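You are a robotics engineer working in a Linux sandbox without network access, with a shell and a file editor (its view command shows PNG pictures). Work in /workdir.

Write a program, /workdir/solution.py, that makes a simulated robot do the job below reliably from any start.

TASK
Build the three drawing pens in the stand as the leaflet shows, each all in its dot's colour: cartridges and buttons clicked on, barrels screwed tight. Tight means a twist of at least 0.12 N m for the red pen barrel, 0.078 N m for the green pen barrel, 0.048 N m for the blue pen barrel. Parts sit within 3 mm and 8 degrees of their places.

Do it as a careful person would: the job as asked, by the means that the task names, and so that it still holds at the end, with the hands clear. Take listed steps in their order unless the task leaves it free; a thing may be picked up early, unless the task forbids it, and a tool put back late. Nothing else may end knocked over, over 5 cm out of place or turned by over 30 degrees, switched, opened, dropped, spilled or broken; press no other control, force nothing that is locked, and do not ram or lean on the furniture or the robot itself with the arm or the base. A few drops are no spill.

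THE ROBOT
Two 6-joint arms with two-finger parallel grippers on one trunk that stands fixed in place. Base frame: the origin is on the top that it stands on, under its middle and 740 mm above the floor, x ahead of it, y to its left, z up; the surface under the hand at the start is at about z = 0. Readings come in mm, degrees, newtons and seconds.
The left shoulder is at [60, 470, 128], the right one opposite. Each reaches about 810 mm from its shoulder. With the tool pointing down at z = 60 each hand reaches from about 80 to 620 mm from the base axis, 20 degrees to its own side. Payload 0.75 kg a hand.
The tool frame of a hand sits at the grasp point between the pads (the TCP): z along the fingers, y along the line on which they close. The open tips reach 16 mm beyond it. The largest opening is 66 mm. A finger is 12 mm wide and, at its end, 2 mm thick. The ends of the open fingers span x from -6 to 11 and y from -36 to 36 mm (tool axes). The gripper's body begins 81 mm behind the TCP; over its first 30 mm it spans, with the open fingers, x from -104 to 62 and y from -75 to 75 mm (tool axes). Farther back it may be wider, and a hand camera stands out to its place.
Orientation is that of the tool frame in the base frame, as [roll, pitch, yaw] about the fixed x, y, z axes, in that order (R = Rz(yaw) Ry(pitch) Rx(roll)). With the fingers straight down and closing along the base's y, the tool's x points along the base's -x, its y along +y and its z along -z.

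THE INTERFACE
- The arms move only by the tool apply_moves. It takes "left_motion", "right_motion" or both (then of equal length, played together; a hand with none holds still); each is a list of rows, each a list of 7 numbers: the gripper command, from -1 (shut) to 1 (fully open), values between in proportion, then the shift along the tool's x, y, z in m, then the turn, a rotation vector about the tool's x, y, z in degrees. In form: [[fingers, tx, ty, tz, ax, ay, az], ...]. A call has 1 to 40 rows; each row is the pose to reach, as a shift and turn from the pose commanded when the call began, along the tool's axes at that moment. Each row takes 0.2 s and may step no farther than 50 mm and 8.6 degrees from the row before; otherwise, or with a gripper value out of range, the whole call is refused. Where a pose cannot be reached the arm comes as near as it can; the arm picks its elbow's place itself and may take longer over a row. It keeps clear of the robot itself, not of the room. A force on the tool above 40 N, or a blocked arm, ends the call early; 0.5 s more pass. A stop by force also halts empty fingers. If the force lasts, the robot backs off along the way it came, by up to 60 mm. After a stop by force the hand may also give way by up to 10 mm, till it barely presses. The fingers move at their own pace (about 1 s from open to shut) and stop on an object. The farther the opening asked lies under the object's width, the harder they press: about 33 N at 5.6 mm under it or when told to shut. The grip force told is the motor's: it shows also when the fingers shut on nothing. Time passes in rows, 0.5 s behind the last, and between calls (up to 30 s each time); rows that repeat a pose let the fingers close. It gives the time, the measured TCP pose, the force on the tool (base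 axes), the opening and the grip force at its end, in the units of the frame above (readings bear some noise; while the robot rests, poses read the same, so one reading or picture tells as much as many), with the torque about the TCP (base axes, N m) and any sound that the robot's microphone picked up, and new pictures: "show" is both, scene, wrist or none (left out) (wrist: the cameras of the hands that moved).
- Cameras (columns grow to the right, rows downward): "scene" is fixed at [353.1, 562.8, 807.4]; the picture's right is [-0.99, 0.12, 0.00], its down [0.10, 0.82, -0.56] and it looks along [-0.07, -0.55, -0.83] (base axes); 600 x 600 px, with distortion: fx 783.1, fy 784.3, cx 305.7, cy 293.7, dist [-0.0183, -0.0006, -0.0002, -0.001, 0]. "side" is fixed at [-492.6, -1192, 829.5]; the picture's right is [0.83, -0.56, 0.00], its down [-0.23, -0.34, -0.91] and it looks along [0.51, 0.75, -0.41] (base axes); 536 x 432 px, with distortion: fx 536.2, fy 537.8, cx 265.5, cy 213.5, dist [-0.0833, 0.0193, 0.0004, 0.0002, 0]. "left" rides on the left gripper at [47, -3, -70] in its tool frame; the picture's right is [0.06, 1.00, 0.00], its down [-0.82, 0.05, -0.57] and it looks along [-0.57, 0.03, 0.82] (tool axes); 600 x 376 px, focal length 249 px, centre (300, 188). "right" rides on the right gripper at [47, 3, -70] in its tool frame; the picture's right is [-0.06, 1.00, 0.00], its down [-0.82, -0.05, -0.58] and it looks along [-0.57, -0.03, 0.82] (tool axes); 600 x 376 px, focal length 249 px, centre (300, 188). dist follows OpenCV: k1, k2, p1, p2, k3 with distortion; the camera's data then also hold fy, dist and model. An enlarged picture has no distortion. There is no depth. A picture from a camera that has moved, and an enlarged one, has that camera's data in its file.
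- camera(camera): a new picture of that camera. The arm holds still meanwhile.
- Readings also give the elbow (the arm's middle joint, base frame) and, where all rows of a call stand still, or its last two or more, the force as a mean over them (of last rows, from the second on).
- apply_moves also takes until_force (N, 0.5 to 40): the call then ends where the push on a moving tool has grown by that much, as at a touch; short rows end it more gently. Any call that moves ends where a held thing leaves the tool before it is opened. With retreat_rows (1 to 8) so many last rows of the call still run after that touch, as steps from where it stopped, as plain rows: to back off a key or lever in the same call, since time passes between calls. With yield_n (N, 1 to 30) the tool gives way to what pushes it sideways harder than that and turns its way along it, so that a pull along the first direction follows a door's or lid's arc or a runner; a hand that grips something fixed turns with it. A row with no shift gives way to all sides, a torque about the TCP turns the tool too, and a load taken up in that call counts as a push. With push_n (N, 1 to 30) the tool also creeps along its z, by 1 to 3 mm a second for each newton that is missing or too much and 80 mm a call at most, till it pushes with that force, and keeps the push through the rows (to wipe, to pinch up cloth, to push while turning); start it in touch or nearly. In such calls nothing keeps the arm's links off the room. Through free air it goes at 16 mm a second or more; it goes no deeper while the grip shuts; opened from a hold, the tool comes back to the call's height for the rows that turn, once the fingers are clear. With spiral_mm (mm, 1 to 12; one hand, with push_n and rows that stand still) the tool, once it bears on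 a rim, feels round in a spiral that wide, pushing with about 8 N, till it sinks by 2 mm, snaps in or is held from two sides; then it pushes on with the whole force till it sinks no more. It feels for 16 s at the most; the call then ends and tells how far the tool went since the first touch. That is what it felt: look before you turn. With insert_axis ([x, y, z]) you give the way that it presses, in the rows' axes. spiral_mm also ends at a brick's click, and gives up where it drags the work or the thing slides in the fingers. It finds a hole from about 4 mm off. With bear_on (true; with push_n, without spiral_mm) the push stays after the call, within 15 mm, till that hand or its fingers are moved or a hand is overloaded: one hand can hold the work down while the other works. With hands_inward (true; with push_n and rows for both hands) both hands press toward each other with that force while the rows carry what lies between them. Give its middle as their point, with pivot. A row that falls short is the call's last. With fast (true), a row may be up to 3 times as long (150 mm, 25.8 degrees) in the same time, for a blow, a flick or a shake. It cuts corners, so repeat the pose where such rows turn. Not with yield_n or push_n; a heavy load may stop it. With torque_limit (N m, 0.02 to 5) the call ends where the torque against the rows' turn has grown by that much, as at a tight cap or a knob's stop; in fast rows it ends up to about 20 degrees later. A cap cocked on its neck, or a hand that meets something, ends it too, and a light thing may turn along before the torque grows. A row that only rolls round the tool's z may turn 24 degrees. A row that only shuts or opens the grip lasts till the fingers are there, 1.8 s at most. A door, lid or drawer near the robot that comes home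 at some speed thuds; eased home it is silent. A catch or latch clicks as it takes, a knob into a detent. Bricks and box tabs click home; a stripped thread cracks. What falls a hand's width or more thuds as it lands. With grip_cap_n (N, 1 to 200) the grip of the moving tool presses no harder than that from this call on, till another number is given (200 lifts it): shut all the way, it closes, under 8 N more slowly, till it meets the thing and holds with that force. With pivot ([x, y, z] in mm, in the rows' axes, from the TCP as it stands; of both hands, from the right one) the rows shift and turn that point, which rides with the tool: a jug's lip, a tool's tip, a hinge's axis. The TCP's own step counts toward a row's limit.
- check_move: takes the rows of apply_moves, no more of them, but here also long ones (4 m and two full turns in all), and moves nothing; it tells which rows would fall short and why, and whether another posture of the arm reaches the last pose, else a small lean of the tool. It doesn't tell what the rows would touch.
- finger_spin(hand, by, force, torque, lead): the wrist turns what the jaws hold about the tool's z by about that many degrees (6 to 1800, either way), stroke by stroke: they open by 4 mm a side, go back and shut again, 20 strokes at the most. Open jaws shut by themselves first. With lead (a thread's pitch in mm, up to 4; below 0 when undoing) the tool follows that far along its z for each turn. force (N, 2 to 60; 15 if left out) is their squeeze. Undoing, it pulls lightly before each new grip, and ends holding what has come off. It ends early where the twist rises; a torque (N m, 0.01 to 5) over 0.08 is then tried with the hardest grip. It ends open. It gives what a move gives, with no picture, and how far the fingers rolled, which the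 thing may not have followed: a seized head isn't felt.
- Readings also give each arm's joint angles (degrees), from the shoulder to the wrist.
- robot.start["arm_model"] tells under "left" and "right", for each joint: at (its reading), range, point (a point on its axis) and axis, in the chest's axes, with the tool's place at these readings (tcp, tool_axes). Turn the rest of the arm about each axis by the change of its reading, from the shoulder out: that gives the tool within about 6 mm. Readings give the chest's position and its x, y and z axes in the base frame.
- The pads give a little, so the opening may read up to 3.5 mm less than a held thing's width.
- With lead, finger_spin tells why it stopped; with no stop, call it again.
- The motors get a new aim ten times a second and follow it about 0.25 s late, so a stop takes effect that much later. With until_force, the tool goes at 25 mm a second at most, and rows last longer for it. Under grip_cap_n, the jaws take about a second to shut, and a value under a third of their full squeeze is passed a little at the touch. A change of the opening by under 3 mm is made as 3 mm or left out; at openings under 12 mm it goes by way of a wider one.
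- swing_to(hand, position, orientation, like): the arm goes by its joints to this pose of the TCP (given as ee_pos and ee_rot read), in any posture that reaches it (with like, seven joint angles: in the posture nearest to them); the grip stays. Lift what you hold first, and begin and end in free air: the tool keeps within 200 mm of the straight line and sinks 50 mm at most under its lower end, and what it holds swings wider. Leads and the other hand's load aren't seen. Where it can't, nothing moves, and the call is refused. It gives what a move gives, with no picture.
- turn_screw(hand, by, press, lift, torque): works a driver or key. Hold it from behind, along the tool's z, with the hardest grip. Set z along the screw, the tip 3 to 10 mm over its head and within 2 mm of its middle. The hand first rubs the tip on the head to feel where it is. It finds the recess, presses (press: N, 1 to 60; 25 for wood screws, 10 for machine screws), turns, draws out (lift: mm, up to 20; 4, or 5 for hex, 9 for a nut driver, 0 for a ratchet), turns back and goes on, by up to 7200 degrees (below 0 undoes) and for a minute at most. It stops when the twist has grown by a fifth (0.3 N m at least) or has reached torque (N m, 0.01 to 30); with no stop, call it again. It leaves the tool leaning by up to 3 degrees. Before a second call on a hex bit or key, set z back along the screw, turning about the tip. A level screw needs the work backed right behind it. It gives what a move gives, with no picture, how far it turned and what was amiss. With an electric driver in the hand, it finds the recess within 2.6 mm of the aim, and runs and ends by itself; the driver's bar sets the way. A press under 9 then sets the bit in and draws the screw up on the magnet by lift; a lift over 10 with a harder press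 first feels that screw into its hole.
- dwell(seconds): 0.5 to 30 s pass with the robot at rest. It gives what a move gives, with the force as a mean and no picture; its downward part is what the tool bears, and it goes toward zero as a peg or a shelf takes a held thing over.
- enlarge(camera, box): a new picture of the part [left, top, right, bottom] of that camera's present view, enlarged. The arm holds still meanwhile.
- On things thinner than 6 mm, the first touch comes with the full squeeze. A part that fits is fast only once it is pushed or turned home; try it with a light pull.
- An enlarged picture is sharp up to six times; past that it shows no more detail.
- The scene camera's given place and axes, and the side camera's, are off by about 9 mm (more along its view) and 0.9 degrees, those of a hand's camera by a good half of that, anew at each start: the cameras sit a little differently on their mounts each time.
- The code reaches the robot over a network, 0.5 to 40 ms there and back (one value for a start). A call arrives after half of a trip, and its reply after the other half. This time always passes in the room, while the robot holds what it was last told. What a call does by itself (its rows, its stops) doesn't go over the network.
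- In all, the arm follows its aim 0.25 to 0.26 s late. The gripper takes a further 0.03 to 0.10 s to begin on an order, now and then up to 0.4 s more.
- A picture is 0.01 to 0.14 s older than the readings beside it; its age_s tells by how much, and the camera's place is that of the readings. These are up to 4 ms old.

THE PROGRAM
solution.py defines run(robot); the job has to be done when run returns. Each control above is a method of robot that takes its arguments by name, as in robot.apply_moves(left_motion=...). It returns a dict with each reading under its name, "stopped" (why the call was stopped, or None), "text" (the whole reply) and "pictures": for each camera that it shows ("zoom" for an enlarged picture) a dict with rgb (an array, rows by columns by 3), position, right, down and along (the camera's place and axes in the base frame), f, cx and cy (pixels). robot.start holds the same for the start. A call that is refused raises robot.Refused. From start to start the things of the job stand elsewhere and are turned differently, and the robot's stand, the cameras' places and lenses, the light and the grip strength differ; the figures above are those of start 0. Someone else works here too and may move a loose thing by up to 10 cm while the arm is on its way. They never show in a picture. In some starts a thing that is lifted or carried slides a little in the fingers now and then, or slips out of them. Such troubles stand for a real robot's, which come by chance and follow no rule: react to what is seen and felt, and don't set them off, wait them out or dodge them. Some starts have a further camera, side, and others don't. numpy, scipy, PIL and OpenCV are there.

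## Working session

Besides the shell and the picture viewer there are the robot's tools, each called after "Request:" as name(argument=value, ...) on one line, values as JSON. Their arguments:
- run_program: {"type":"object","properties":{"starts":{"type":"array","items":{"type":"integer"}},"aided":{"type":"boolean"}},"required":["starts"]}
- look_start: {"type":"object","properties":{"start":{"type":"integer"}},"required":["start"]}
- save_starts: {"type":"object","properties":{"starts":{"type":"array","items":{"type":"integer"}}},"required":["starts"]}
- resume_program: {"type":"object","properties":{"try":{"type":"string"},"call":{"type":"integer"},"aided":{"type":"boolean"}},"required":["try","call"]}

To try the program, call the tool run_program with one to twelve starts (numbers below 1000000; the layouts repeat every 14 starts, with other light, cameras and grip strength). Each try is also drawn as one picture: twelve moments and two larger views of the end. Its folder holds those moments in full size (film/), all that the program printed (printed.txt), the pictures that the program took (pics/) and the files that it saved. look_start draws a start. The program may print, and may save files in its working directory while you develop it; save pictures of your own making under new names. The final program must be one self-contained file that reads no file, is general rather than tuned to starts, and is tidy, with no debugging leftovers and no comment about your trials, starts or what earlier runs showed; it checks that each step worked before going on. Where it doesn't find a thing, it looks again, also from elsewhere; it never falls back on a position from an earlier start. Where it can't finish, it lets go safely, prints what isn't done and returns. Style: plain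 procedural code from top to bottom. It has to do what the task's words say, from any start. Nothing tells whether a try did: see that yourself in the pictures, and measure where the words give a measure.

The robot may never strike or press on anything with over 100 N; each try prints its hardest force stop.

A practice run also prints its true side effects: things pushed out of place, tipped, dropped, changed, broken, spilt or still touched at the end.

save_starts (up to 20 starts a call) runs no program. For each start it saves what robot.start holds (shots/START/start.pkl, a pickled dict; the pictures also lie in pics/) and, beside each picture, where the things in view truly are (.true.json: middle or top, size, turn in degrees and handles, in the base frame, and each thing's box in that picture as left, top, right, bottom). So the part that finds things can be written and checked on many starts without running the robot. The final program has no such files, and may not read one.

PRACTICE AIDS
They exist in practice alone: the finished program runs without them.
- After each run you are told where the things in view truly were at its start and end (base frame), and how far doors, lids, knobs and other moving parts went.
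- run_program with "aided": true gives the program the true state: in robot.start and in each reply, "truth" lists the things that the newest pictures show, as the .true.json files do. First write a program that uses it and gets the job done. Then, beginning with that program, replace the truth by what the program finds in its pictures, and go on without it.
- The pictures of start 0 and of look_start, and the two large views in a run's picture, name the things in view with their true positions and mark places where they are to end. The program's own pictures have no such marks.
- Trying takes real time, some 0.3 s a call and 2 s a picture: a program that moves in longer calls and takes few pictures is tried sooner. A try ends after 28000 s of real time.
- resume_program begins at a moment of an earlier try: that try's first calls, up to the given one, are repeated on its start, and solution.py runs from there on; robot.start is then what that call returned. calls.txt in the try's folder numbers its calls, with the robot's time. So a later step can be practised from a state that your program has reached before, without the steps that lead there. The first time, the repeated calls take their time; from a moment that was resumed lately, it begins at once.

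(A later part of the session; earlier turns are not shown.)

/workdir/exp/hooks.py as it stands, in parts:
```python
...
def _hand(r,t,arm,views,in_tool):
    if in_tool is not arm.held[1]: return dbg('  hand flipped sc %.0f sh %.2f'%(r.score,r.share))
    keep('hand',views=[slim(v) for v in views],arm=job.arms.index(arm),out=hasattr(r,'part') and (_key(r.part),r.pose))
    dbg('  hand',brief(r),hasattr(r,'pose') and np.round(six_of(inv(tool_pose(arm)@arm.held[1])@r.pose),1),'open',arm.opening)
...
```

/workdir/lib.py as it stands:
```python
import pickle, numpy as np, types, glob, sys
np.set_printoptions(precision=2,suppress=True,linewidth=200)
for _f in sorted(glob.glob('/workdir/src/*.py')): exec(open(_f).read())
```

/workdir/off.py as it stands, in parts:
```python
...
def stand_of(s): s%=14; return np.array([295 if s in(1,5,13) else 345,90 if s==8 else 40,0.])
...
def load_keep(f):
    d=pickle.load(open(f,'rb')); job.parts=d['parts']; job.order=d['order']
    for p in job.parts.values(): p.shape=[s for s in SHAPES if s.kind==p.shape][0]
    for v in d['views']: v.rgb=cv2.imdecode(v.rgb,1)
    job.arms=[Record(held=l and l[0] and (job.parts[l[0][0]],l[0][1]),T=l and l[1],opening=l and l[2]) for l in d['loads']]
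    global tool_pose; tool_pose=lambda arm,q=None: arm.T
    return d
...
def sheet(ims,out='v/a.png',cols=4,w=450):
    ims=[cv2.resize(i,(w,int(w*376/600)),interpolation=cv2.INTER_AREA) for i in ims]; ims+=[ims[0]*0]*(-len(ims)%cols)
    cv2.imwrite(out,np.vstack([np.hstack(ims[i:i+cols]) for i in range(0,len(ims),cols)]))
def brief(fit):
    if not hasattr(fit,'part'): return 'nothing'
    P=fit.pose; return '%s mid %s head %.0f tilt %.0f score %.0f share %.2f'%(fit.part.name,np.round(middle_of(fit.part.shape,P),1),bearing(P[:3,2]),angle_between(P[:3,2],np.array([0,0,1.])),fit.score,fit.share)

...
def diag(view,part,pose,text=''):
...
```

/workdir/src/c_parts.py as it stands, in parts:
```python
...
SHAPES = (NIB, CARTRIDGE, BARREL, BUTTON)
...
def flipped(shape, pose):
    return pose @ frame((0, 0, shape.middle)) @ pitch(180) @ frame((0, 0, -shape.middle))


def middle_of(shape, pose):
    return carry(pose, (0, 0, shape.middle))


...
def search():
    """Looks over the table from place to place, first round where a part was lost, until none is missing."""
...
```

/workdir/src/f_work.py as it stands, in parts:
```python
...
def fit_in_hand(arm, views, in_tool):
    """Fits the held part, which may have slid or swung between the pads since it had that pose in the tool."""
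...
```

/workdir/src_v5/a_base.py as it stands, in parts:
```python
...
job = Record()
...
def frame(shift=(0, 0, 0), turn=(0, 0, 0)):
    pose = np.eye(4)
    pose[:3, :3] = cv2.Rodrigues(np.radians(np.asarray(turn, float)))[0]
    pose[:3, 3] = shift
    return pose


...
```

Request:
run_program(starts=[138,139,30011,140,141,142,143,144,145,146], aided=true)

```text
start 138: the program ran to its end; ended at 1415 s after 754 calls; force stops 0; side effects: none; picture: runs/051_start138/film.png
truly, at the start (base frame, mm): red nib unit middle [490.0, 245.0, 20.0], turned 179.0 degrees; green nib unit middle [439.0, 18.0, 20.0], turned -167.0 degrees; blue nib unit middle [272.0, 64.0, 20.0], turned -41.0 degrees; red ink cartridge middle [395.0, 210.0, 40.0], turned -90.0 degrees; red pen barrel middle [395.0, -130.0, 55.0], turned -90.0 degrees; red end button middle [447.0, -295.0, 20.0], turned -47.0 degrees; green ink cartridge middle [395.0, 320.0, 40.0], turned -90.0 degrees; green pen barrel middle [395.0, -185.0, 55.0], turned -90.0 degrees; green end button middle [439.0, 108.0, 20.0], turned 3.0 degrees; blue ink cartridge middle [395.0, 265.0, 40.0], turned -90.0 degrees; blue pen barrel middle [395.0, -240.0, 55.0], turned -90.0 degrees; blue end button middle [477.0, -200.0, 20.0], turned 103.0 degrees; pen stand middle [345.0, 40.0, 30.0], turned -90.0 degrees; pen parts board middle [345.0, 40.0, 19.0], turned -90.0 degrees
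truly, at the end (base frame, mm): red nib unit middle [353.0, 100.0, 47.0], turned -152.0 degrees; green nib unit middle [353.0, 40.0, 47.0], turned -152.0 degrees; blue nib unit middle [353.0, -20.0, 47.0], turned -33.0 degrees; red ink cartridge middle [353.0, 100.0, 91.0], turned -104.0 degrees; red pen barrel middle [353.0, 100.0, 100.0], turned 177.0 degrees; red end button middle [353.0, 100.0, 141.0], turned 93.0 degrees; green ink cartridge middle [353.0, 40.0, 91.0], turned -123.0 degrees; green pen barrel middle [353.0, 40.0, 100.0], turned 29.0 degrees; green end button middle [353.0, 40.0, 141.0], turned 94.0 degrees; blue ink cartridge middle [353.0, -20.0, 91.0], turned 18.0 degrees; blue pen barrel middle [353.0, -20.0, 100.0], turned 56.0 degrees; blue end button middle [353.0, -20.0, 141.0], turned -176.0 degrees
All three pens are built.

start 139: the program ran to its end; ended at 1446 s after 755 calls; force stops 0; side effects: none; picture: runs/051_start139/film.png
truly, at the start (base frame, mm): red nib unit middle [377.0, 169.0, 20.0], turned -31.0 degrees; green nib unit middle [278.0, -96.0, 20.0], turned -131.0 degrees; blue nib unit middle [205.0, 300.0, 20.0], turned 123.0 degrees; red ink cartridge middle [345.0, 210.0, 40.0], turned -90.0 degrees; red pen barrel middle [345.0, -130.0, 55.0], turned -90.0 degrees; red end button middle [147.0, -249.0, 20.0], turned 15.0 degrees; green ink cartridge middle [345.0, 320.0, 40.0], turned -90.0 degrees; green pen barrel middle [345.0, -185.0, 55.0], turned -90.0 degrees; green end button middle [403.0, -122.0, 20.0], turned -43.0 degrees; blue ink cartridge middle [345.0, 265.0, 40.0], turned -90.0 degrees; blue pen barrel middle [345.0, -240.0, 55.0], turned -90.0 degrees; blue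 end button middle [250.0, -283.0, 20.0], turned -65.0 degrees
truly, at the end (base frame, mm): red nib unit middle [303.0, 100.0, 47.0], turned 147.0 degrees; green nib unit middle [303.0, 40.0, 47.0], turned 27.0 degrees; blue nib unit middle [303.0, -20.0, 47.0], turned -33.0 degrees; red ink cartridge middle [303.0, 100.0, 91.0], turned -89.0 degrees; red pen barrel middle [303.0, 100.0, 100.0], turned 146.0 degrees; red end button middle [303.0, 100.0, 141.0], turned 160.0 degrees; green ink cartridge middle [303.0, 40.0, 92.0], turned -123.0 degrees; green pen barrel middle [303.0, 40.0, 100.0], turned 82.0 degrees; green end button middle [303.0, 40.0, 141.0], turned 99.0 degrees; blue ink cartridge middle [303.0, -20.0, 91.0], turned 127.0 degrees; blue pen barrel middle [303.0, -20.0, 100.0], turned 136.0 degrees; blue end button middle [303.0, -20.0, 141.0], turned -24.0 degrees
All three pens are built.

start 30011: the program ran to its end; ended at 1479 s after 788 calls; force stops 0; side effects: none; picture: runs/051_start30011/film.png
truly, at the start (base frame, mm): red nib unit middle [472.0, 93.0, 20.0], turned -20.0 degrees; green nib unit middle [410.0, 145.0, 20.0], turned -59.0 degrees; blue nib unit middle [256.0, 78.0, 20.0], turned 162.0 degrees; red ink cartridge middle [395.0, 210.0, 40.0], turned -90.0 degrees; red pen barrel middle [395.0, -130.0, 55.0], turned -90.0 degrees; red end button middle [385.0, -296.0, 20.0], turned 77.0 degrees; green ink cartridge middle [395.0, 320.0, 40.0], turned -90.0 degrees; green pen barrel middle [395.0, -185.0, 55.0], turned -90.0 degrees; green end button middle [284.0, -101.0, 20.0], turned 83.0 degrees; blue ink cartridge middle [395.0, 265.0, 40.0], turned -90.0 degrees; blue pen barrel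 middle [395.0, -240.0, 55.0], turned -90.0 degrees; blue end button middle [257.0, -228.0, 20.0], turned 161.0 degrees; pen stand middle [345.0, 40.0, 30.0], turned -90.0 degrees; pen parts board middle [345.0, 40.0, 19.0], turned -90.0 degrees; drawing pen set leaflet middle [614.0, 9.0, 133.0], turned -89.0 degrees
truly, at the end (base frame, mm): red nib unit middle [353.0, 100.0, 47.0], turned -153.0 degrees; green nib unit middle [353.0, 40.0, 47.0], turned -152.0 degrees; blue nib unit middle [352.0, -20.0, 47.0], turned -32.0 degrees; red ink cartridge middle [353.0, 100.0, 91.0], turned -114.0 degrees; red pen barrel middle [353.0, 100.0, 100.0], turned -145.0 degrees; red end button middle [353.0, 100.0, 141.0], turned 7.0 degrees; green ink cartridge middle [353.0, 40.0, 91.0], turned -122.0 degrees; green pen barrel middle [353.0, 40.0, 100.0], turned 35.0 degrees; green end button middle [353.0, 40.0, 141.0], turned -7.0 degrees; blue ink cartridge middle [352.0, -20.0, 91.0], turned 9.0 degrees; blue pen barrel middle [352.0, -20.0, 100.0], turned 58.0 degrees; blue end button middle [352.0, -20.0, 141.0], turned -69.0 degrees
All three pens are built.

start 140: the program ran to its end; ended at 1673 s after 890 calls; force stops 0; side effects: none; picture: runs/051_start140/film.png
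truly, at the start (base frame, mm): red nib unit middle [450.0, 75.0, 20.0], turned 11.0 degrees; green nib unit middle [465.0, 19.0, 20.0], turned 137.0 degrees; blue nib unit middle [239.0, 184.0, 20.0], turned 83.0 degrees; red ink cartridge middle [395.0, 210.0, 40.0], turned -90.0 degrees; red pen barrel middle [395.0, -130.0, 55.0], turned -90.0 degrees; red end button middle [470.0, -221.0, 20.0], turned 113.0 degrees; green ink cartridge middle [395.0, 320.0, 40.0], turned -90.0 degrees; green pen barrel middle [395.0, -185.0, 55.0], turned -90.0 degrees; green end button middle [395.0, -101.0, 20.0], turned 107.0 degrees; blue ink cartridge middle [395.0, 265.0, 40.0], turned -90.0 degrees; blue pen barrel middle [395.0, -240.0, 55.0], turned -90.0 degrees; blue end button middle [432.0, -294.0, 20.0], turned 47.0 degrees; pen stand middle [345.0, 40.0, 30.0], turned -90.0 degrees; pen parts board middle [345.0, 40.0, 19.0], turned -90.0 degrees; drawing pen set leaflet middle [610.0, 40.0, 133.0], turned -90.0 degrees
truly, at the end (base frame, mm): red nib unit middle [353.0, 101.0, 47.0], turned -152.0 degrees; green nib unit middle [353.0, 41.0, 47.0], turned 28.0 degrees; blue nib unit middle [352.0, -19.0, 47.0], turned -32.0 degrees; red ink cartridge middle [353.0, 101.0, 91.0], turned -104.0 degrees; red pen barrel middle [353.0, 101.0, 100.0], turned 178.0 degrees; red end button middle [353.0, 101.0, 141.0], turned 54.0 degrees; green ink cartridge middle [353.0, 41.0, 91.0], turned -122.0 degrees; green pen barrel middle [353.0, 41.0, 100.0], turned 35.0 degrees; green end button middle [353.0, 41.0, 141.0], turned -123.0 degrees; blue ink cartridge middle [352.0, -19.0, 91.0], turned 18.0 degrees; blue pen barrel middle [352.0, -19.0, 100.0],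 turned 57.0 degrees; blue end button middle [352.0, -19.0, 141.0], turned 130.0 degrees
the green nib unit is held the wrong way up
All three pens are built.

start 141: the program ran to its end; ended at 1574 s after 829 calls; force stops 0; side effects: none; picture: runs/051_start141/film.png
truly, at the start (base frame, mm): red nib unit middle [389.0, 254.0, 20.0], turned -163.0 degrees; green nib unit middle [424.0, 36.0, 20.0], turned -122.0 degrees; blue nib unit middle [337.0, 396.0, 8.0], turned -124.0 degrees; red ink cartridge middle [345.0, 210.0, 40.0], turned -90.0 degrees; red pen barrel middle [345.0, -130.0, 55.0], turned -90.0 degrees; red end button middle [387.0, -243.0, 20.0], turned 93.0 degrees; green ink cartridge middle [345.0, 320.0, 40.0], turned -90.0 degrees; green pen barrel middle [345.0, -185.0, 55.0], turned -90.0 degrees; green end button middle [366.0, -34.0, 20.0], turned 45.0 degrees; blue ink cartridge middle [345.0, 265.0, 40.0], turned -90.0 degrees; blue pen barrel middle [345.0, -240.0, 55.0], turned -90.0 degrees; blue end button middle [205.0, -112.0, 20.0], turned 12.0 degrees; pen stand middle [295.0, 40.0, 30.0], turned -90.0 degrees; pen parts board middle [295.0, 40.0, 19.0], turned -90.0 degrees
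truly, at the end (base frame, mm): red nib unit middle [302.0, 101.0, 47.0], turned -152.0 degrees; green nib unit middle [302.0, 41.0, 47.0], turned 27.0 degrees; blue nib unit middle [302.0, -19.0, 47.0], turned 149.0 degrees; red ink cartridge middle [302.0, 101.0, 91.0], turned -115.0 degrees; red pen barrel middle [302.0, 101.0, 100.0], turned 158.0 degrees; red end button middle [302.0, 101.0, 141.0], turned -106.0 degrees; green ink cartridge middle [302.0, 41.0, 91.0], turned -123.0 degrees; green pen barrel middle [302.0, 41.0, 100.0], turned 87.0 degrees; green end button middle [302.0, 41.0, 141.0], turned -64.0 degrees; blue ink cartridge middle [302.0, -19.0, 91.0], turned 138.0 degrees; blue pen barrel middle [302.0, -19.0, 100.0], turned -170.0 degrees; blue end button middle [302.0, -19.0, 141.0], turned 71.0 degrees
the blue nib unit is held the wrong way up
All three pens are built.

start 142: the program ran to its end; ended at 1551 s after 840 calls; force stops 0; side effects: none; picture: runs/051_start142/film.png
truly, at the start (base frame, mm): red nib unit middle [432.0, 145.0, 20.0], turned -61.0 degrees; green nib unit middle [444.0, -8.0, 20.0], turned -52.0 degrees; blue nib unit middle [358.0, 292.0, 20.0], turned -102.0 degrees; red ink cartridge middle [395.0, 210.0, 40.0], turned -90.0 degrees; red pen barrel middle [395.0, -130.0, 55.0], turned -90.0 degrees; red end button middle [438.0, -284.0, 20.0], turned -98.0 degrees; green ink cartridge middle [395.0, 320.0, 40.0], turned -90.0 degrees; green pen barrel middle [395.0, -185.0, 55.0], turned -90.0 degrees; green end button middle [448.0, -54.0, 20.0], turned -60.0 degrees; blue ink cartridge middle [395.0, 265.0, 40.0], turned -90.0 degrees; blue pen barrel middle [395.0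, -240.0, 55.0], turned -90.0 degrees; blue end button middle [349.0, -242.0, 20.0], turned -50.0 degrees; pen stand middle [345.0, 40.0, 30.0], turned -90.0 degrees; pen parts board middle [345.0, 40.0, 19.0], turned -90.0 degrees
truly, at the end (base frame, mm): red nib unit middle [353.0, 100.0, 47.0], turned 28.0 degrees; green nib unit middle [352.0, 40.0, 47.0], turned 87.0 degrees; blue nib unit middle [352.0, -20.0, 47.0], turned -33.0 degrees; red ink cartridge middle [353.0, 100.0, 91.0], turned -103.0 degrees; red pen barrel middle [353.0, 100.0, 100.0], turned -145.0 degrees; red end button middle [353.0, 100.0, 141.0], turned -157.0 degrees; green ink cartridge middle [352.0, 40.0, 91.0], turned -123.0 degrees; green pen barrel middle [352.0, 40.0, 100.0], turned -173.0 degrees; green end button middle [352.0, 40.0, 141.0], turned -79.0 degrees; blue ink cartridge middle [352.0, -20.0, 91.0], turned 105.0 degrees; blue pen barrel middle [352.0, -20.0, 100.0], turned 159.0 degrees; blue end button middle [352.0, -20.0, 141.0], turned -150.0 degrees
the green nib unit is held the wrong way up
All three pens are built.

start 143: the program ran to its end; ended at 1583 s after 882 calls; force stops 0; side effects: none; picture: runs/051_start143/film.png
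truly, at the start (base frame, mm): red nib unit middle [416.0, 100.0, 20.0], turned 135.0 degrees; green nib unit middle [339.0, 174.0, 20.0], turned 11.0 degrees; blue nib unit middle [222.0, 320.0, 20.0], turned 57.0 degrees; red ink cartridge middle [395.0, 210.0, 40.0], turned -90.0 degrees; red pen barrel middle [395.0, -130.0, 55.0], turned -90.0 degrees; red end button middle [413.0, -286.0, 20.0], turned 52.0 degrees; green ink cartridge middle [395.0, 320.0, 40.0], turned -90.0 degrees; green pen barrel middle [395.0, -185.0, 55.0], turned -90.0 degrees; green end button middle [337.0, -171.0, 20.0], turned -13.0 degrees; blue ink cartridge middle [395.0, 265.0, 40.0], turned -90.0 degrees; blue pen barrel middle [395.0, -240.0, 55.0], turned -90.0 degrees; blue end button middle [237.0, -260.0, 20.0], turned -31.0 degrees
truly, at the end (base frame, mm): red nib unit middle [353.0, 100.0, 47.0], turned 27.0 degrees; green nib unit middle [352.0, 40.0, 47.0], turned 88.0 degrees; blue nib unit middle [352.0, -20.0, 47.0], turned -33.0 degrees; red ink cartridge middle [353.0, 100.0, 91.0], turned -115.0 degrees; red pen barrel middle [353.0, 100.0, 100.0], turned -147.0 degrees; red end button middle [353.0, 100.0, 141.0], turned -8.0 degrees; green ink cartridge middle [353.0, 40.0, 91.0], turned -123.0 degrees; green pen barrel middle [352.0, 40.0, 100.0], turned -169.0 degrees; green end button middle [352.0, 40.0, 141.0], turned -127.0 degrees; blue ink cartridge middle [352.0, -20.0, 91.0], turned 117.0 degrees; blue pen barrel middle [352.0, -20.0, 100.0], turned 146.0 degrees; blue end button middle [352.0, -20.0, 141.0], turned -141.0 degrees
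the blue nib unit is held the wrong way up
All three pens are built.

start 144: the program ran to its end; ended at 1383 s after 664 calls; force stops 0; side effects: dp barrel blue is still touched; picture: runs/051_start144/film.png
truly, at the start (base frame, mm): red nib unit middle [350.0, 223.0, 20.0], turned -5.0 degrees; green nib unit middle [424.0, 237.0, 20.0], turned -105.0 degrees; blue nib unit middle [363.0, 330.0, 20.0], turned 47.0 degrees; red ink cartridge middle [395.0, 210.0, 40.0], turned -90.0 degrees; red pen barrel middle [395.0, -130.0, 55.0], turned -90.0 degrees; red end button middle [236.0, -217.0, 20.0], turned 10.0 degrees; green ink cartridge middle [395.0, 320.0, 40.0], turned -90.0 degrees; green pen barrel middle [395.0, -185.0, 55.0], turned -90.0 degrees; green end button middle [412.0, 71.0, 20.0], turned 78.0 degrees; blue ink cartridge middle [395.0, 265.0, 40.0], turned -90.0 degrees; blue pen barrel middle [395.0, -240.0, 55.0], turned -90.0 degrees; blue end button middle [412.0, -289.0, 20.0], turned 96.0 degrees
truly, at the end (base frame, mm): red nib unit middle [353.0, 101.0, 47.0], turned -154.0 degrees; green nib unit middle [353.0, 41.0, 47.0], turned -153.0 degrees; blue nib unit middle [353.0, -19.0, 47.0], turned -29.0 degrees; red ink cartridge middle [353.0, 101.0, 91.0], turned -106.0 degrees; red pen barrel middle [353.0, 101.0, 100.0], turned -173.0 degrees; red end button middle [236.0, -217.0, 20.0], turned 10.0 degrees; green ink cartridge middle [353.0, 41.0, 91.0], turned -123.0 degrees; green pen barrel middle [353.0, 41.0, 100.0], turned 34.0 degrees; green end button middle [412.0, 71.0, 20.0], turned 78.0 degrees; blue ink cartridge middle [353.0, -19.0, 91.0], turned 20.0 degrees; blue pen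 barrel middle [355.0, -474.0, 256.0], turned -151.0 degrees; blue end button middle [412.0, -289.0, 20.0], turned 96.0 degrees
the blue barrel is held the wrong way up
there is no place to put the blue barrel down
there is no place to put the blue barrel down
there is no place to put the blue barrel down
there is no place to put the blue barrel down
there is no place to put the blue barrel down
there is no place to put the blue barrel down
there is no place to put the blue barrel down
there is no place to put the blue barrel down
there is no place to put the blue barrel down
there is no place to put the blue barrel down
there is no place to put the blue barrel down
there is no place to put the blue barrel down
there is no place to put the blue barrel down
there is no place to put the blue barrel down
there is no place to put the blue barrel down
there is no place to put the blue barrel down
there is no place to put the blue barrel down
there is no place to put the blue barrel down
there is no place to put the blue barrel down
there is no place to put the blue barrel down
there is no place to put the blue barrel down
there is no place to put the blue barrel down
there is no place to put the blue barrel down
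there is no place to put the blue barrel down
there is no place to put the blue barrel down
there is no place to put the blue barrel down
there is no place to put the blue barrel down
there is no place to put the blue barrel down
there is no place to put the blue barrel down
there is no place to put the blue barrel down
there is no place to put the blue barrel down
there is no place to put the blue barrel down
there is no place to put the blue barrel down
there is no place to put the blue barrel down
there is no place to put the blue barrel down
there is no place to put the blue barrel down
there is no place to put the blue barrel down
there is no place to put the blue barrel down
there is no place to put the blue barrel down
there is no place to put the blue barrel down
there is no place to put the blue barrel down
there is no place to put the blue barrel down
there is no place to put the blue barrel down
there is no place to put the blue barrel down
Not built in: blue barrel, red button, green button, blue button

start 145: the program ran to its end; ended at 1617 s after 930 calls; force stops 0; side effects: none; picture: runs/051_start145/film.png
truly, at the start (base frame, mm): red nib unit middle [388.0, 34.0, 20.0], turned -1.0 degrees; green nib unit middle [286.0, 217.0, 20.0], turned -142.0 degrees; blue nib unit middle [233.0, 356.0, 20.0], turned 148.0 degrees; red ink cartridge middle [345.0, 210.0, 40.0], turned -90.0 degrees; red pen barrel middle [345.0, -130.0, 55.0], turned -90.0 degrees; red end button middle [430.0, -255.0, 20.0], turned -173.0 degrees; green ink cartridge middle [345.0, 320.0, 40.0], turned -90.0 degrees; green pen barrel middle [345.0, -185.0, 55.0], turned -90.0 degrees; green end button middle [294.0, 166.0, 20.0], turned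 -116.0 degrees; blue ink cartridge middle [345.0, 265.0, 40.0], turned -90.0 degrees; blue pen barrel middle [345.0, -240.0, 55.0], turned -90.0 degrees; blue end button middle [397.0, -198.0, 20.0], turned -90.0 degrees
truly, at the end (base frame, mm): red nib unit middle [303.0, 100.0, 47.0], turned 28.0 degrees; green nib unit middle [303.0, 40.0, 47.0], turned 28.0 degrees; blue nib unit middle [303.0, -20.0, 47.0], turned -92.0 degrees; red ink cartridge middle [303.0, 100.0, 91.0], turned -113.0 degrees; red pen barrel middle [303.0, 100.0, 100.0], turned 162.0 degrees; red end button middle [303.0, 100.0, 141.0], turned -52.0 degrees; green ink cartridge middle [303.0, 40.0, 91.0], turned -122.0 degrees; green pen barrel middle [303.0, 40.0, 100.0], turned 0.0 degrees; green end button middle [303.0, 40.0, 141.0], turned 124.0 degrees; blue ink cartridge middle [303.0, -20.0, 91.0], turned -3.0 degrees; blue pen barrel middle [303.0, -20.0, 100.0], turned 36.0 degrees; blue end button middle [303.0, -20.0, 141.0], turned 51.0 degrees
the red nib unit is held the wrong way up
All three pens are built.

start 146: the program ran to its end; ended at 1510 s after 829 calls; force stops 0; side effects: none; picture: runs/051_start146/film.png
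truly, at the start (base frame, mm): red nib unit middle [369.0, 179.0, 20.0], turned -32.0 degrees; green nib unit middle [305.0, 162.0, 26.0], turned 60.0 degrees; blue nib unit middle [218.0, 338.0, 20.0], turned -47.0 degrees; red ink cartridge middle [395.0, 210.0, 40.0], turned -90.0 degrees; red pen barrel middle [395.0, -130.0, 55.0], turned -90.0 degrees; red end button middle [422.0, -197.0, 20.0], turned -174.0 degrees; green ink cartridge middle [395.0, 320.0, 40.0], turned -90.0 degrees; green pen barrel middle [395.0, -185.0, 55.0], turned -90.0 degrees; green end button middle [464.0, -16.0, 20.0], turned 88.0 degrees; blue ink cartridge middle [395.0, 265.0, 40.0], turned -90.0 degrees; blue pen barrel middle [395.0, -240.0, 55.0], turned -90.0 degrees; blue end button middle [197.0, -26.0, 20.0], turned 155.0 degrees; pen stand middle [345.0, 40.0, 30.0], turned -90.0 degrees
truly, at the end (base frame, mm): red nib unit middle [353.0, 101.0, 47.0], turned -153.0 degrees; green nib unit middle [353.0, 41.0, 47.0], turned -90.0 degrees; blue nib unit middle [353.0, -19.0, 47.0], turned -33.0 degrees; red ink cartridge middle [353.0, 101.0, 91.0], turned -104.0 degrees; red pen barrel middle [353.0, 101.0, 100.0], turned -142.0 degrees; red end button middle [353.0, 101.0, 141.0], turned 77.0 degrees; green ink cartridge middle [353.0, 41.0, 91.0], turned -120.0 degrees; green pen barrel middle [353.0, 41.0, 100.0], turned -166.0 degrees; green end button middle [353.0, 41.0, 141.0], turned 99.0 degrees; blue ink cartridge middle [353.0, -19.0, 91.0], turned 26.0 degrees; blue pen barrel middle [353.0, -19.0, 100.0], turned 157.0 degrees; blue end button middle [353.0, -19.0, 141.0], turned 14.0 degrees
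the green nib unit is held the wrong way up
All three pens are built.
```

```bash
cd /workdir; grep -A16 "BEGIN blue barrel" runs/051_start144/log.txt | head -24 | cut -c1-230; echo; for s in 140 141 142 143 144 145 146; do grep -A14 BESIDE runs/051_start$s/log.txt | grep -v "roll" | cut -c1-130 | grep -E "BESIDE|peck|press|inspect|SETBACK"; done
```

```text
[580 t1146] BEGIN blue barrel
[580 t1146] plan blue barrel right build merit -0.6 tilt 15 q [  60.   29.   68.   -8.   74. -127.] cpu 0.3
[584 t1162]   rest blue barrel o [  49.7 -280.3   16.4] mid [  49.9 -280.2   54.4] ax [0.3 0.1] head 26 sc 177 sh [0.84 0.93] shift [ 0.  -0.  -0.2 -0.5]
[591 t1169] picked 13.2
[592 t1177]   aside [-16.  -3.] 16 cpu 0.02
[595 t1186]   post [-0.5  -0.81 -0.3 ] dist 187 cpu 0.7
[600 t1187]   pen blue cartridge o [  8.1 -60.8  66.6] mid [  7.9 -61.6  94.6] ax [-0.3 -1.6] head -101 sc 124 sh [0.62 0.96] shift [-0.  -0.   0.  -0.1] [0.3, 1.0]
[600 t1187]   hand blue barrel o [ -7.9 -62.1 133.3] mid [ -7.4 -62.6 171.3] ax [ 0.8 -0.8] head -47 sc 74 sh [0.61 0.67] shift [-0.  0.  0.  0.] cut [-1.6  0.3  4.3 -0.8 -0.6 -0. ] open 13.2
[600 t1187]   hand flipped sc 94 sh 0.72
[600 t1187] SETBACK in finish the blue barrel is held the wrong way up
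[600 t1187] clear hand left
[602 t1190] clear hand right
[604 t1198] SETBACK in clear_hand there is no place to put the blue barrel down
[604 t1198] clear hand right
[605 t1202] SETBACK in clear_hand there is no place to put the blue barrel down
[605 t1202] BEGIN blue barrel
[605 t1202] clear hand right
[606 t1205] SETBACK in clear_hand there is no place to put the blue barrel down
[606 t1205] clear hand left
[607 t1209] clear hand right
[608 t1210] SETBACK in clear_hand there is no place to put the blue barrel down
[608 t1210] clear hand right
[609 t1214] SETBACK in clear_hand there is no place to put the blue barrel down
[609 t1214] BEGIN blue barrel

[419 t872] BESIDE red barrel
[423 t876]   peck rim n 4 [ 1.7  0.7 53.8] [-0.4  0.2]
[427 t880]   peck IN n 4 [-1.8 -0.5 48. ] [1.1 0.7]
[431 t886]   press False n 4 [0.6 0.7 3.1] [-0.2 -0.4]
[437 t890]   inspect 3.8
[394 t787] BESIDE red barrel
[406 t797]   peck IN n 12 [ 0.9 -1.2 47.1] [-0.8  1.7]
[410 t803]   press False n 4 [ 9.6 -4.3 -0.6] [-0.4  0.6]
[431 t830]   peck rim n 3 [-0.3  1.3 53. ] [-0.1  0.2]
[437 t835]   peck rim n 6 [ 0.6  0.  53.2] [-0.4  0.5]
[616 t1196] BESIDE blue barrel
[621 t1202]   peck IN n 5 [ 0.7  0.4 49.5] [0.3 0.7]
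[625 t1207]   press False n 4 [ 5.4 -8.5  0.5] [0.2 1.2]
[646 t1241]   peck IN n 8 [ 1.1  1.7 49.5] [0.1 0.3]
[650 t1246]   press False n 4 [1.6 1.6 3.4] [-0.  -0.5]
[656 t1250]   inspect 4.0
[394 t799] BESIDE red barrel
[401 t805]   peck IN n 7 [ 0.7  0.1 49.6] [0.4 0.7]
[405 t811]   press False n 4 [ 9.9 -3.1 -0. ] [-0.1 -0.2]
[422 t843]   peck rim n 4 [ 1.8  0.8 53.8] [ 0.4 -0.1]
[426 t846]   peck rim n 4 [-0.   0.5 53.7] [-0.1  0.5]
[442 t857]   peck rim n 9 [ 1.3  0.  53.4] [-0.1  0.3]
[642 t1193] BESIDE blue barrel
[650 t1202]   peck IN n 8 [ 1.4  0.9 51.3] [-0.1  0.7]
[654 t1207]   press False n 4 [ 8.8 -6.  -0.4] [-0.7  0.7]
[674 t1237]   peck rim n 9 [ 0.5  0.5 52.7] [-0.1  0.4]
[684 t1245]   peck rim n 10 [ 0.5  0.6 51.8] [-0.2  0.7]
[698 t1254]   peck rim n 7 [ 0.7  0.7 54.2] [0.1 0.4]
[550 t1005] BESIDE green barrel
[555 t1010]   peck rim n 5 [ 0.5  0.9 52.2] [0.1 0.1]
[560 t1014]   peck IN n 5 [-1.  -0.7 47.4] [0.7 0.9]
[564 t1020]   press False n 4 [-0.7 -0.6  3.5] [ 0.1 -0.1]
[570 t1024]   inspect 3.8
```

```bash
cd /workdir; python3 - <<'E'
import re,glob,collections,numpy as np
R=collections.defaultdict(list)
for f in glob.glob('runs/051_start*/log.txt'):
    L=open(f).read().split('\n')
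    for a,b in zip(L,L[1:]):
        m=re.search(r'hand (\w+) (nib unit|cartridge|barrel|button) o .* sc (\d+) sh \[(.*?)\]',a); n=re.search(r'flipped sc (\d+) sh ([\d.]+)',b)
        if m and n: R[m[2]].append((round(int(n[1])/max(int(m[3]),1),2),float(n[2])))
for k,v in R.items(): print(k,len(v),sorted(v)[-9:])
E
grep -h "aside" runs/051_start*/log.txt | awk '{print $(NF-2)}' | sort -n | uniq -c; grep -h "SETBACK" runs/051_start*/log.txt | sed 's/^[^S]*//' | sort | uniq -c; grep -c "peck rim" runs/051_start*/log.txt runs/043_start*/log.txt
```

```text
nib unit 37 [(0.73, 0.72), (0.73, 0.73), (0.75, 0.74), (1.18, 0.78), (1.51, 0.87), (1.56, 0.78), (1.65, 0.75), (1.68, 0.85), (1.75, 0.8)]
cartridge 31 [(0.66, 0.81), (0.68, 0.69), (0.68, 0.83), (0.75, 0.84), (0.77, 0.79), (0.83, 0.75), (0.86, 0.86), (0.93, 0.74), (1.0, 0.78)]
barrel 45 [(0.71, 0.79), (0.72, 0.72), (0.72, 0.85), (0.72, 0.89), (0.81, 0.85), (0.81, 0.89), (0.84, 0.65), (0.9, 0.8), (1.27, 0.72)]
button 28 [(0.59, 0.64), (0.6, 0.65), (0.61, 0.61), (0.61, 0.68), (0.62, 0.74), (0.65, 0.68), (0.66, 0.58), (0.67, 0.59), (0.8, 0.71)]
     38 0
     43 8
     47 16
      4 18
      1 23
      8 24
     44 SETBACK in clear_hand there is no place to put the blue barrel down
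      1 SETBACK in finish the blue barrel is held the wrong way up
      2 SETBACK in finish the blue nib unit is held the wrong way up
      3 SETBACK in finish the green nib unit is held the wrong way up
      1 SETBACK in finish the red nib unit is held the wrong way up
runs/051_start138/log.txt:0
runs/051_start139/log.txt:0
runs/051_start140/log.txt:7
runs/051_start141/log.txt:2
runs/051_start142/log.txt:2
runs/051_start143/log.txt:9
runs/051_start144/log.txt:1
runs/051_start145/log.txt:10
runs/051_start146/log.txt:3
runs/051_start30011/log.txt:0
runs/043_start110/log.txt:0
runs/043_start112/log.txt:0
runs/043_start114/log.txt:1
runs/043_start120/log.txt:0
runs/043_start121/log.txt:0
runs/043_start122/log.txt:0
runs/043_start123/log.txt:3
runs/043_start124/log.txt:0
```

```bash
cd /workdir; cat > tmp_u.py <<'E'
exec(open('/workdir/off.py').read())
f='/workdir/runs/051_start144/k0600_hand.pkl'
d=load_keep(f); job.stand=frame(stand_of(144)); arm=job.arms[d['arm']]; part,in_tool=arm.held
ims=[]
for pose in (in_tool,flipped(part.shape,in_tool)):
    fit=fit_in_hand(arm,d['views'],pose); print(brief(fit),fit.shares)
    ims+=[diag(v,part,fit.pose) for v in d['views']]
ims+=[diag(v,part,arm.T@in_tool) for v in d['views']]
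sheet(ims,'v/a.png',2,600)
print(middle_of(part.shape,arm.T@in_tool),[ (k,v['centre']) for k,v in d['truth'].items() if 'blue pen' in k])
E
python3 tmp_u.py; grep -B6 -A3 "wrong way" runs/051_start14[0-6]/log.txt | grep -E "hand (red|green|blue|flipped)" | cut -c1-200
```

```text
blue barrel mid [ -7.4 -62.6 171.3] head -47 tilt 1 score 74 share 0.65 [0.61 0.67]
blue barrel mid [ -7.4 -62.5 167.3] head 157 tilt 179 score 94 share 0.72 [0.72 0.72]
[ -9.59 -62.14 167.02] [('blue pen barrel', [336.0, -22.0, 168.0])]
runs/051_start140/log.txt-[176 t487]   hand green nib unit o [ 9.7  1.4 84.9] mid [ 9.3  1.2 95.9] ax [-2.1 -1. ] head -154 sc 57 sh [0.68 0.61] shift [-0.1  0.2  0.2  0.1] cut [ 1.7  0.3  0.1  0.2 -2
runs/051_start140/log.txt-[176 t487]   hand flipped sc 100 sh 0.80
runs/051_start141/log.txt-[226 t507]   hand blue nib unit o [  6.8 -60.   86.3] mid [  6.7 -59.8  97.3] ax [-0.6  1. ] head 123 sc 74 sh [0.8  0.64] shift [-0.1  0.3  0.1  0.1] cut [ 0.3  0.2  2.   0.
runs/051_start141/log.txt-[226 t507]   hand flipped sc 112 sh 0.87
runs/051_start142/log.txt-[166 t424]   hand green nib unit o [ 6.2 -0.4 84.9] mid [ 6.2 -0.3 95.9] ax [0.2 0.5] head 68 sc 79 sh [0.78 0.67] shift [ 0.   0.2 -0.1  0.1] cut [ 0.7 -0.   1.9  0.  -0.3 -
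runs/051_start142/log.txt-[166 t424]   hand flipped sc 93 sh 0.78
runs/051_start143/log.txt-[213 t505]   hand blue nib unit o [  9.  -60.4  86. ] mid [  9.2 -60.5  97. ] ax [ 0.7 -0.1] head -12 sc 54 sh [0.61 0.62] shift [ 0.1  0.4 -0.   0. ] [-0.9 -0.2  2.4  0.3 -0
runs/051_start143/log.txt-[213 t505]   hand flipped sc 89 sh 0.75
runs/051_start144/log.txt-[600 t1187]   hand blue barrel o [ -7.9 -62.1 133.3] mid [ -7.4 -62.6 171.3] ax [ 0.8 -0.8] head -47 sc 74 sh [0.61 0.67] shift [-0.  0.  0.  0.] cut [-1.6  0.3  4.3 -0.8 -0.
runs/051_start144/log.txt-[600 t1187]   hand flipped sc 94 sh 0.72
runs/051_start145/log.txt-[116 t308]   hand red nib unit o [ 7.7 61.1 85.1] mid [ 7.6 61.1 96.1] ax [-0.8 -0.3] head -159 sc 75 sh [0.75 0.64] shift [-0.1  0.2  0.2 -0. ] [ 0.   0.1  1.2 -0.1 -0.8  0.
runs/051_start145/log.txt-[116 t308]   hand flipped sc 126 sh 0.85
runs/051_start146/log.txt-[162 t376]   hand green nib unit o [ 7.4 -0.9 87.1] mid [ 7.7 -0.6 98.1] ax [1.1 1.3] head 49 sc 61 sh [0.72 0.61] shift [ 0.   0.2 -0.2  0.1] cut [-0.1  0.1  1.   0.2 -1.3 -
runs/051_start146/log.txt-[162 t376]   hand flipped sc 95 sh 0.78
```

View /workdir/v/a.png

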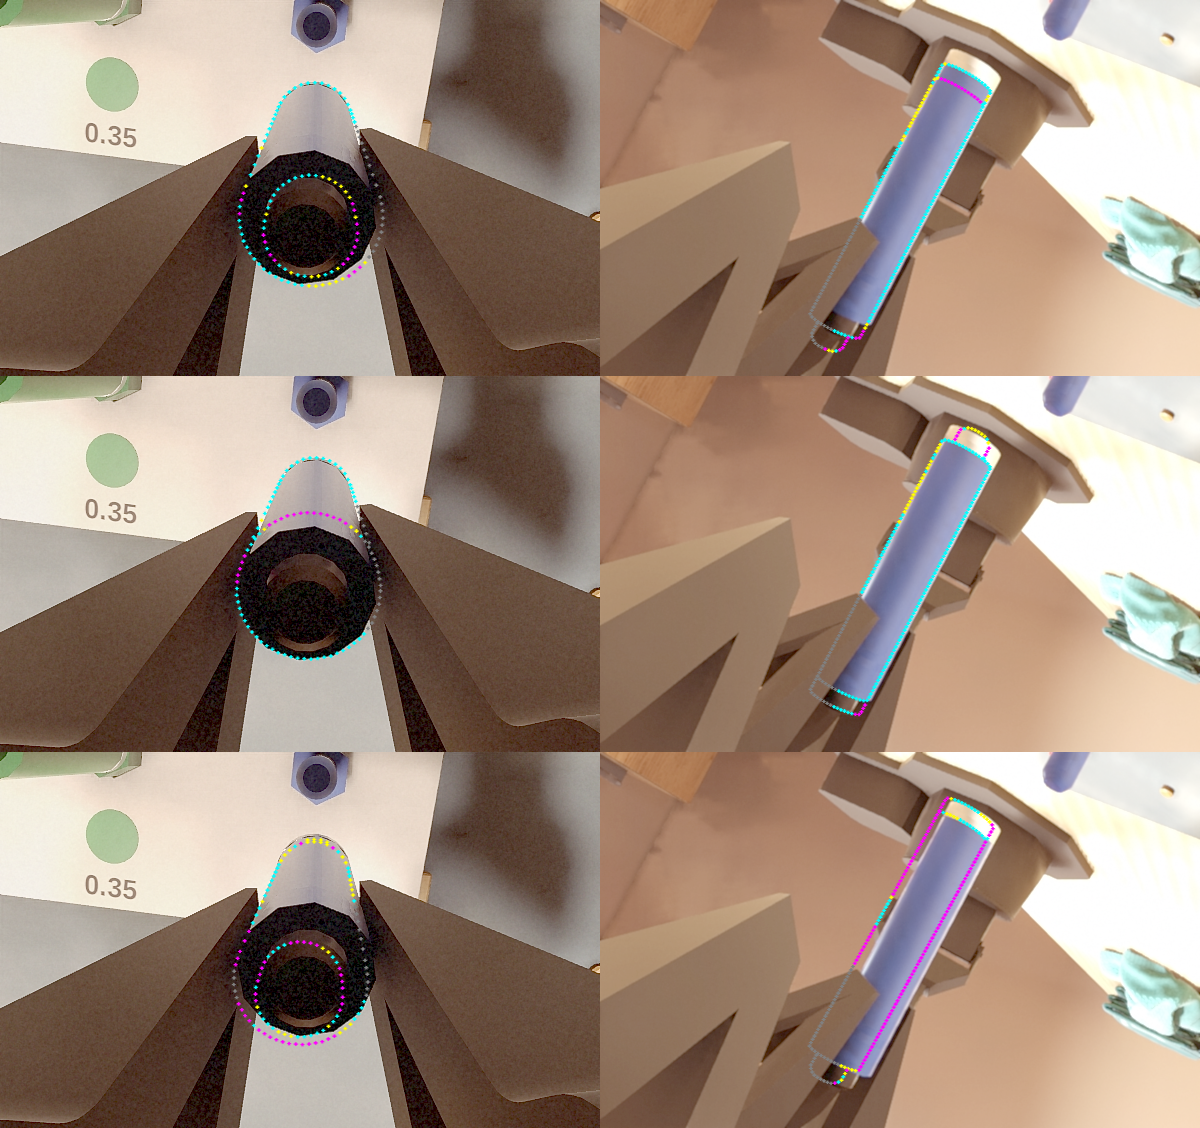

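```bash
cd /workdir; nproc; cat > tmp_t.py <<'E'
exec(open('/workdir/off.py').read())
import multiprocessing as mp
def one(f):
    d=load_keep(f); s=int(f.split('start')[1].split('/')[0]); job.stand=frame(stand_of(s))
    if not d['out']: return None
    arm=job.arms[d['arm']]; part,in_tool=arm.held
    good=fit_in_hand(arm,d['views'],in_tool)
    bad=fit_in_hand(arm,d['views'],flipped(part.shape,in_tool))
    back=fit_in_hand(arm,d['views'],flipped(part.shape,inv(arm.T)@bad.pose))
    return part.shape.kind,f[14:],good.share,good.score,bad.share,bad.score,back.share,back.score,norm(middle_of(part.shape,good.pose)-middle_of(part.shape,back.pose))
fs=sorted(glob.glob('/workdir/runs/051_start*/k*_hand.pkl')+glob.glob('/workdir/runs/04[36]_start*/k*_hand.pkl'))
with mp.Pool(2) as P: R=[r for r in P.imap(one,fs) if r]
pickle.dump(R,open('/tmp/flip.pkl','wb'))
for sh in SHAPES:
    a=[r for r in R if r[0]==sh.kind]
    print(sh.kind,len(a),'top ratios',[(round(r[5]/max(r[3],r[7]),2),round(r[5]/r[3],2)) for r in sorted(a,key=lambda r:r[5]/r[3])[-10:]])
    print('   back much better',[(r[1][9:],round(r[3]),round(r[7]),round(r[8],1)) for r in a if r[7]>1.15*r[3]])
E
time python3 tmp_t.py
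```

```text
2
nib unit 92 top ratios [(np.float64(0.71), np.float64(0.71)), (np.float64(0.71), np.float64(0.73)), (np.float64(0.7), np.float64(0.73)), (np.float64(0.75), np.float64(0.75)), (np.float64(1.18), np.float64(1.18)), (np.float64(1.47), np.float64(1.5)), (np.float64(1.46), np.float64(1.55)), (np.float64(1.65), np.float64(1.67)), (np.float64(1.68), np.float64(1.69)), (np.float64(1.62), np.float64(1.77))]
   back much better [('121/k0152_hand.pkl', 87, 109, np.float64(0.1)), ('146/k0215_hand.pkl', 102, 118, np.float64(0.1))]
cartridge 41 top ratios [(np.float64(0.66), np.float64(0.66)), (np.float64(0.64), np.float64(0.67)), (np.float64(0.64), np.float64(0.69)), (np.float64(0.74), np.float64(0.74)), (np.float64(0.75), np.float64(0.76)), (np.float64(0.81), np.float64(0.83)), (np.float64(0.86), np.float64(0.86)), (np.float64(0.9), np.float64(0.9)), (np.float64(0.93), np.float64(0.93)), (np.float64(1.0), np.float64(1.0))]
   back much better []
barrel 57 top ratios [(np.float64(0.72), np.float64(0.72)), (np.float64(0.67), np.float64(0.72)), (np.float64(0.72), np.float64(0.72)), (np.float64(0.73), np.float64(0.74)), (np.float64(0.81), np.float64(0.81)), (np.float64(0.81), np.float64(0.81)), (np.float64(0.84), np.float64(0.84)), (np.float64(0.82), np.float64(0.86)), (np.float64(0.68), np.float64(0.9)), (np.float64(1.01), np.float64(1.27))]
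   back much better [('138/k0574_hand.pkl', 119, 157, np.float64(0.5)), ('144/k0600_hand.pkl', 74, 93, np.float64(4.0))]
button 37 top ratios [(np.float64(0.6), np.float64(0.6)), (np.float64(0.61), np.float64(0.61)), (np.float64(0.62), np.float64(0.62)), (np.float64(0.62), np.float64(0.62)), (np.float64(0.53), np.float64(0.66)), (np.float64(0.58), np.float64(0.66)), (np.float64(0.66), np.float64(0.66)), (np.float64(0.67), np.float64(0.68)), (np.float64(0.68), np.float64(0.72)), (np.float64(0.74), np.float64(0.8))]
   back much better [('138/k0706_hand.pkl', 49, 57, np.float64(0.1)), ('139/k0700_hand.pkl', 36, 45, np.float64(0.1))]
real	1m31.101s
user	2m58.757s
sys	0m1.395s
```

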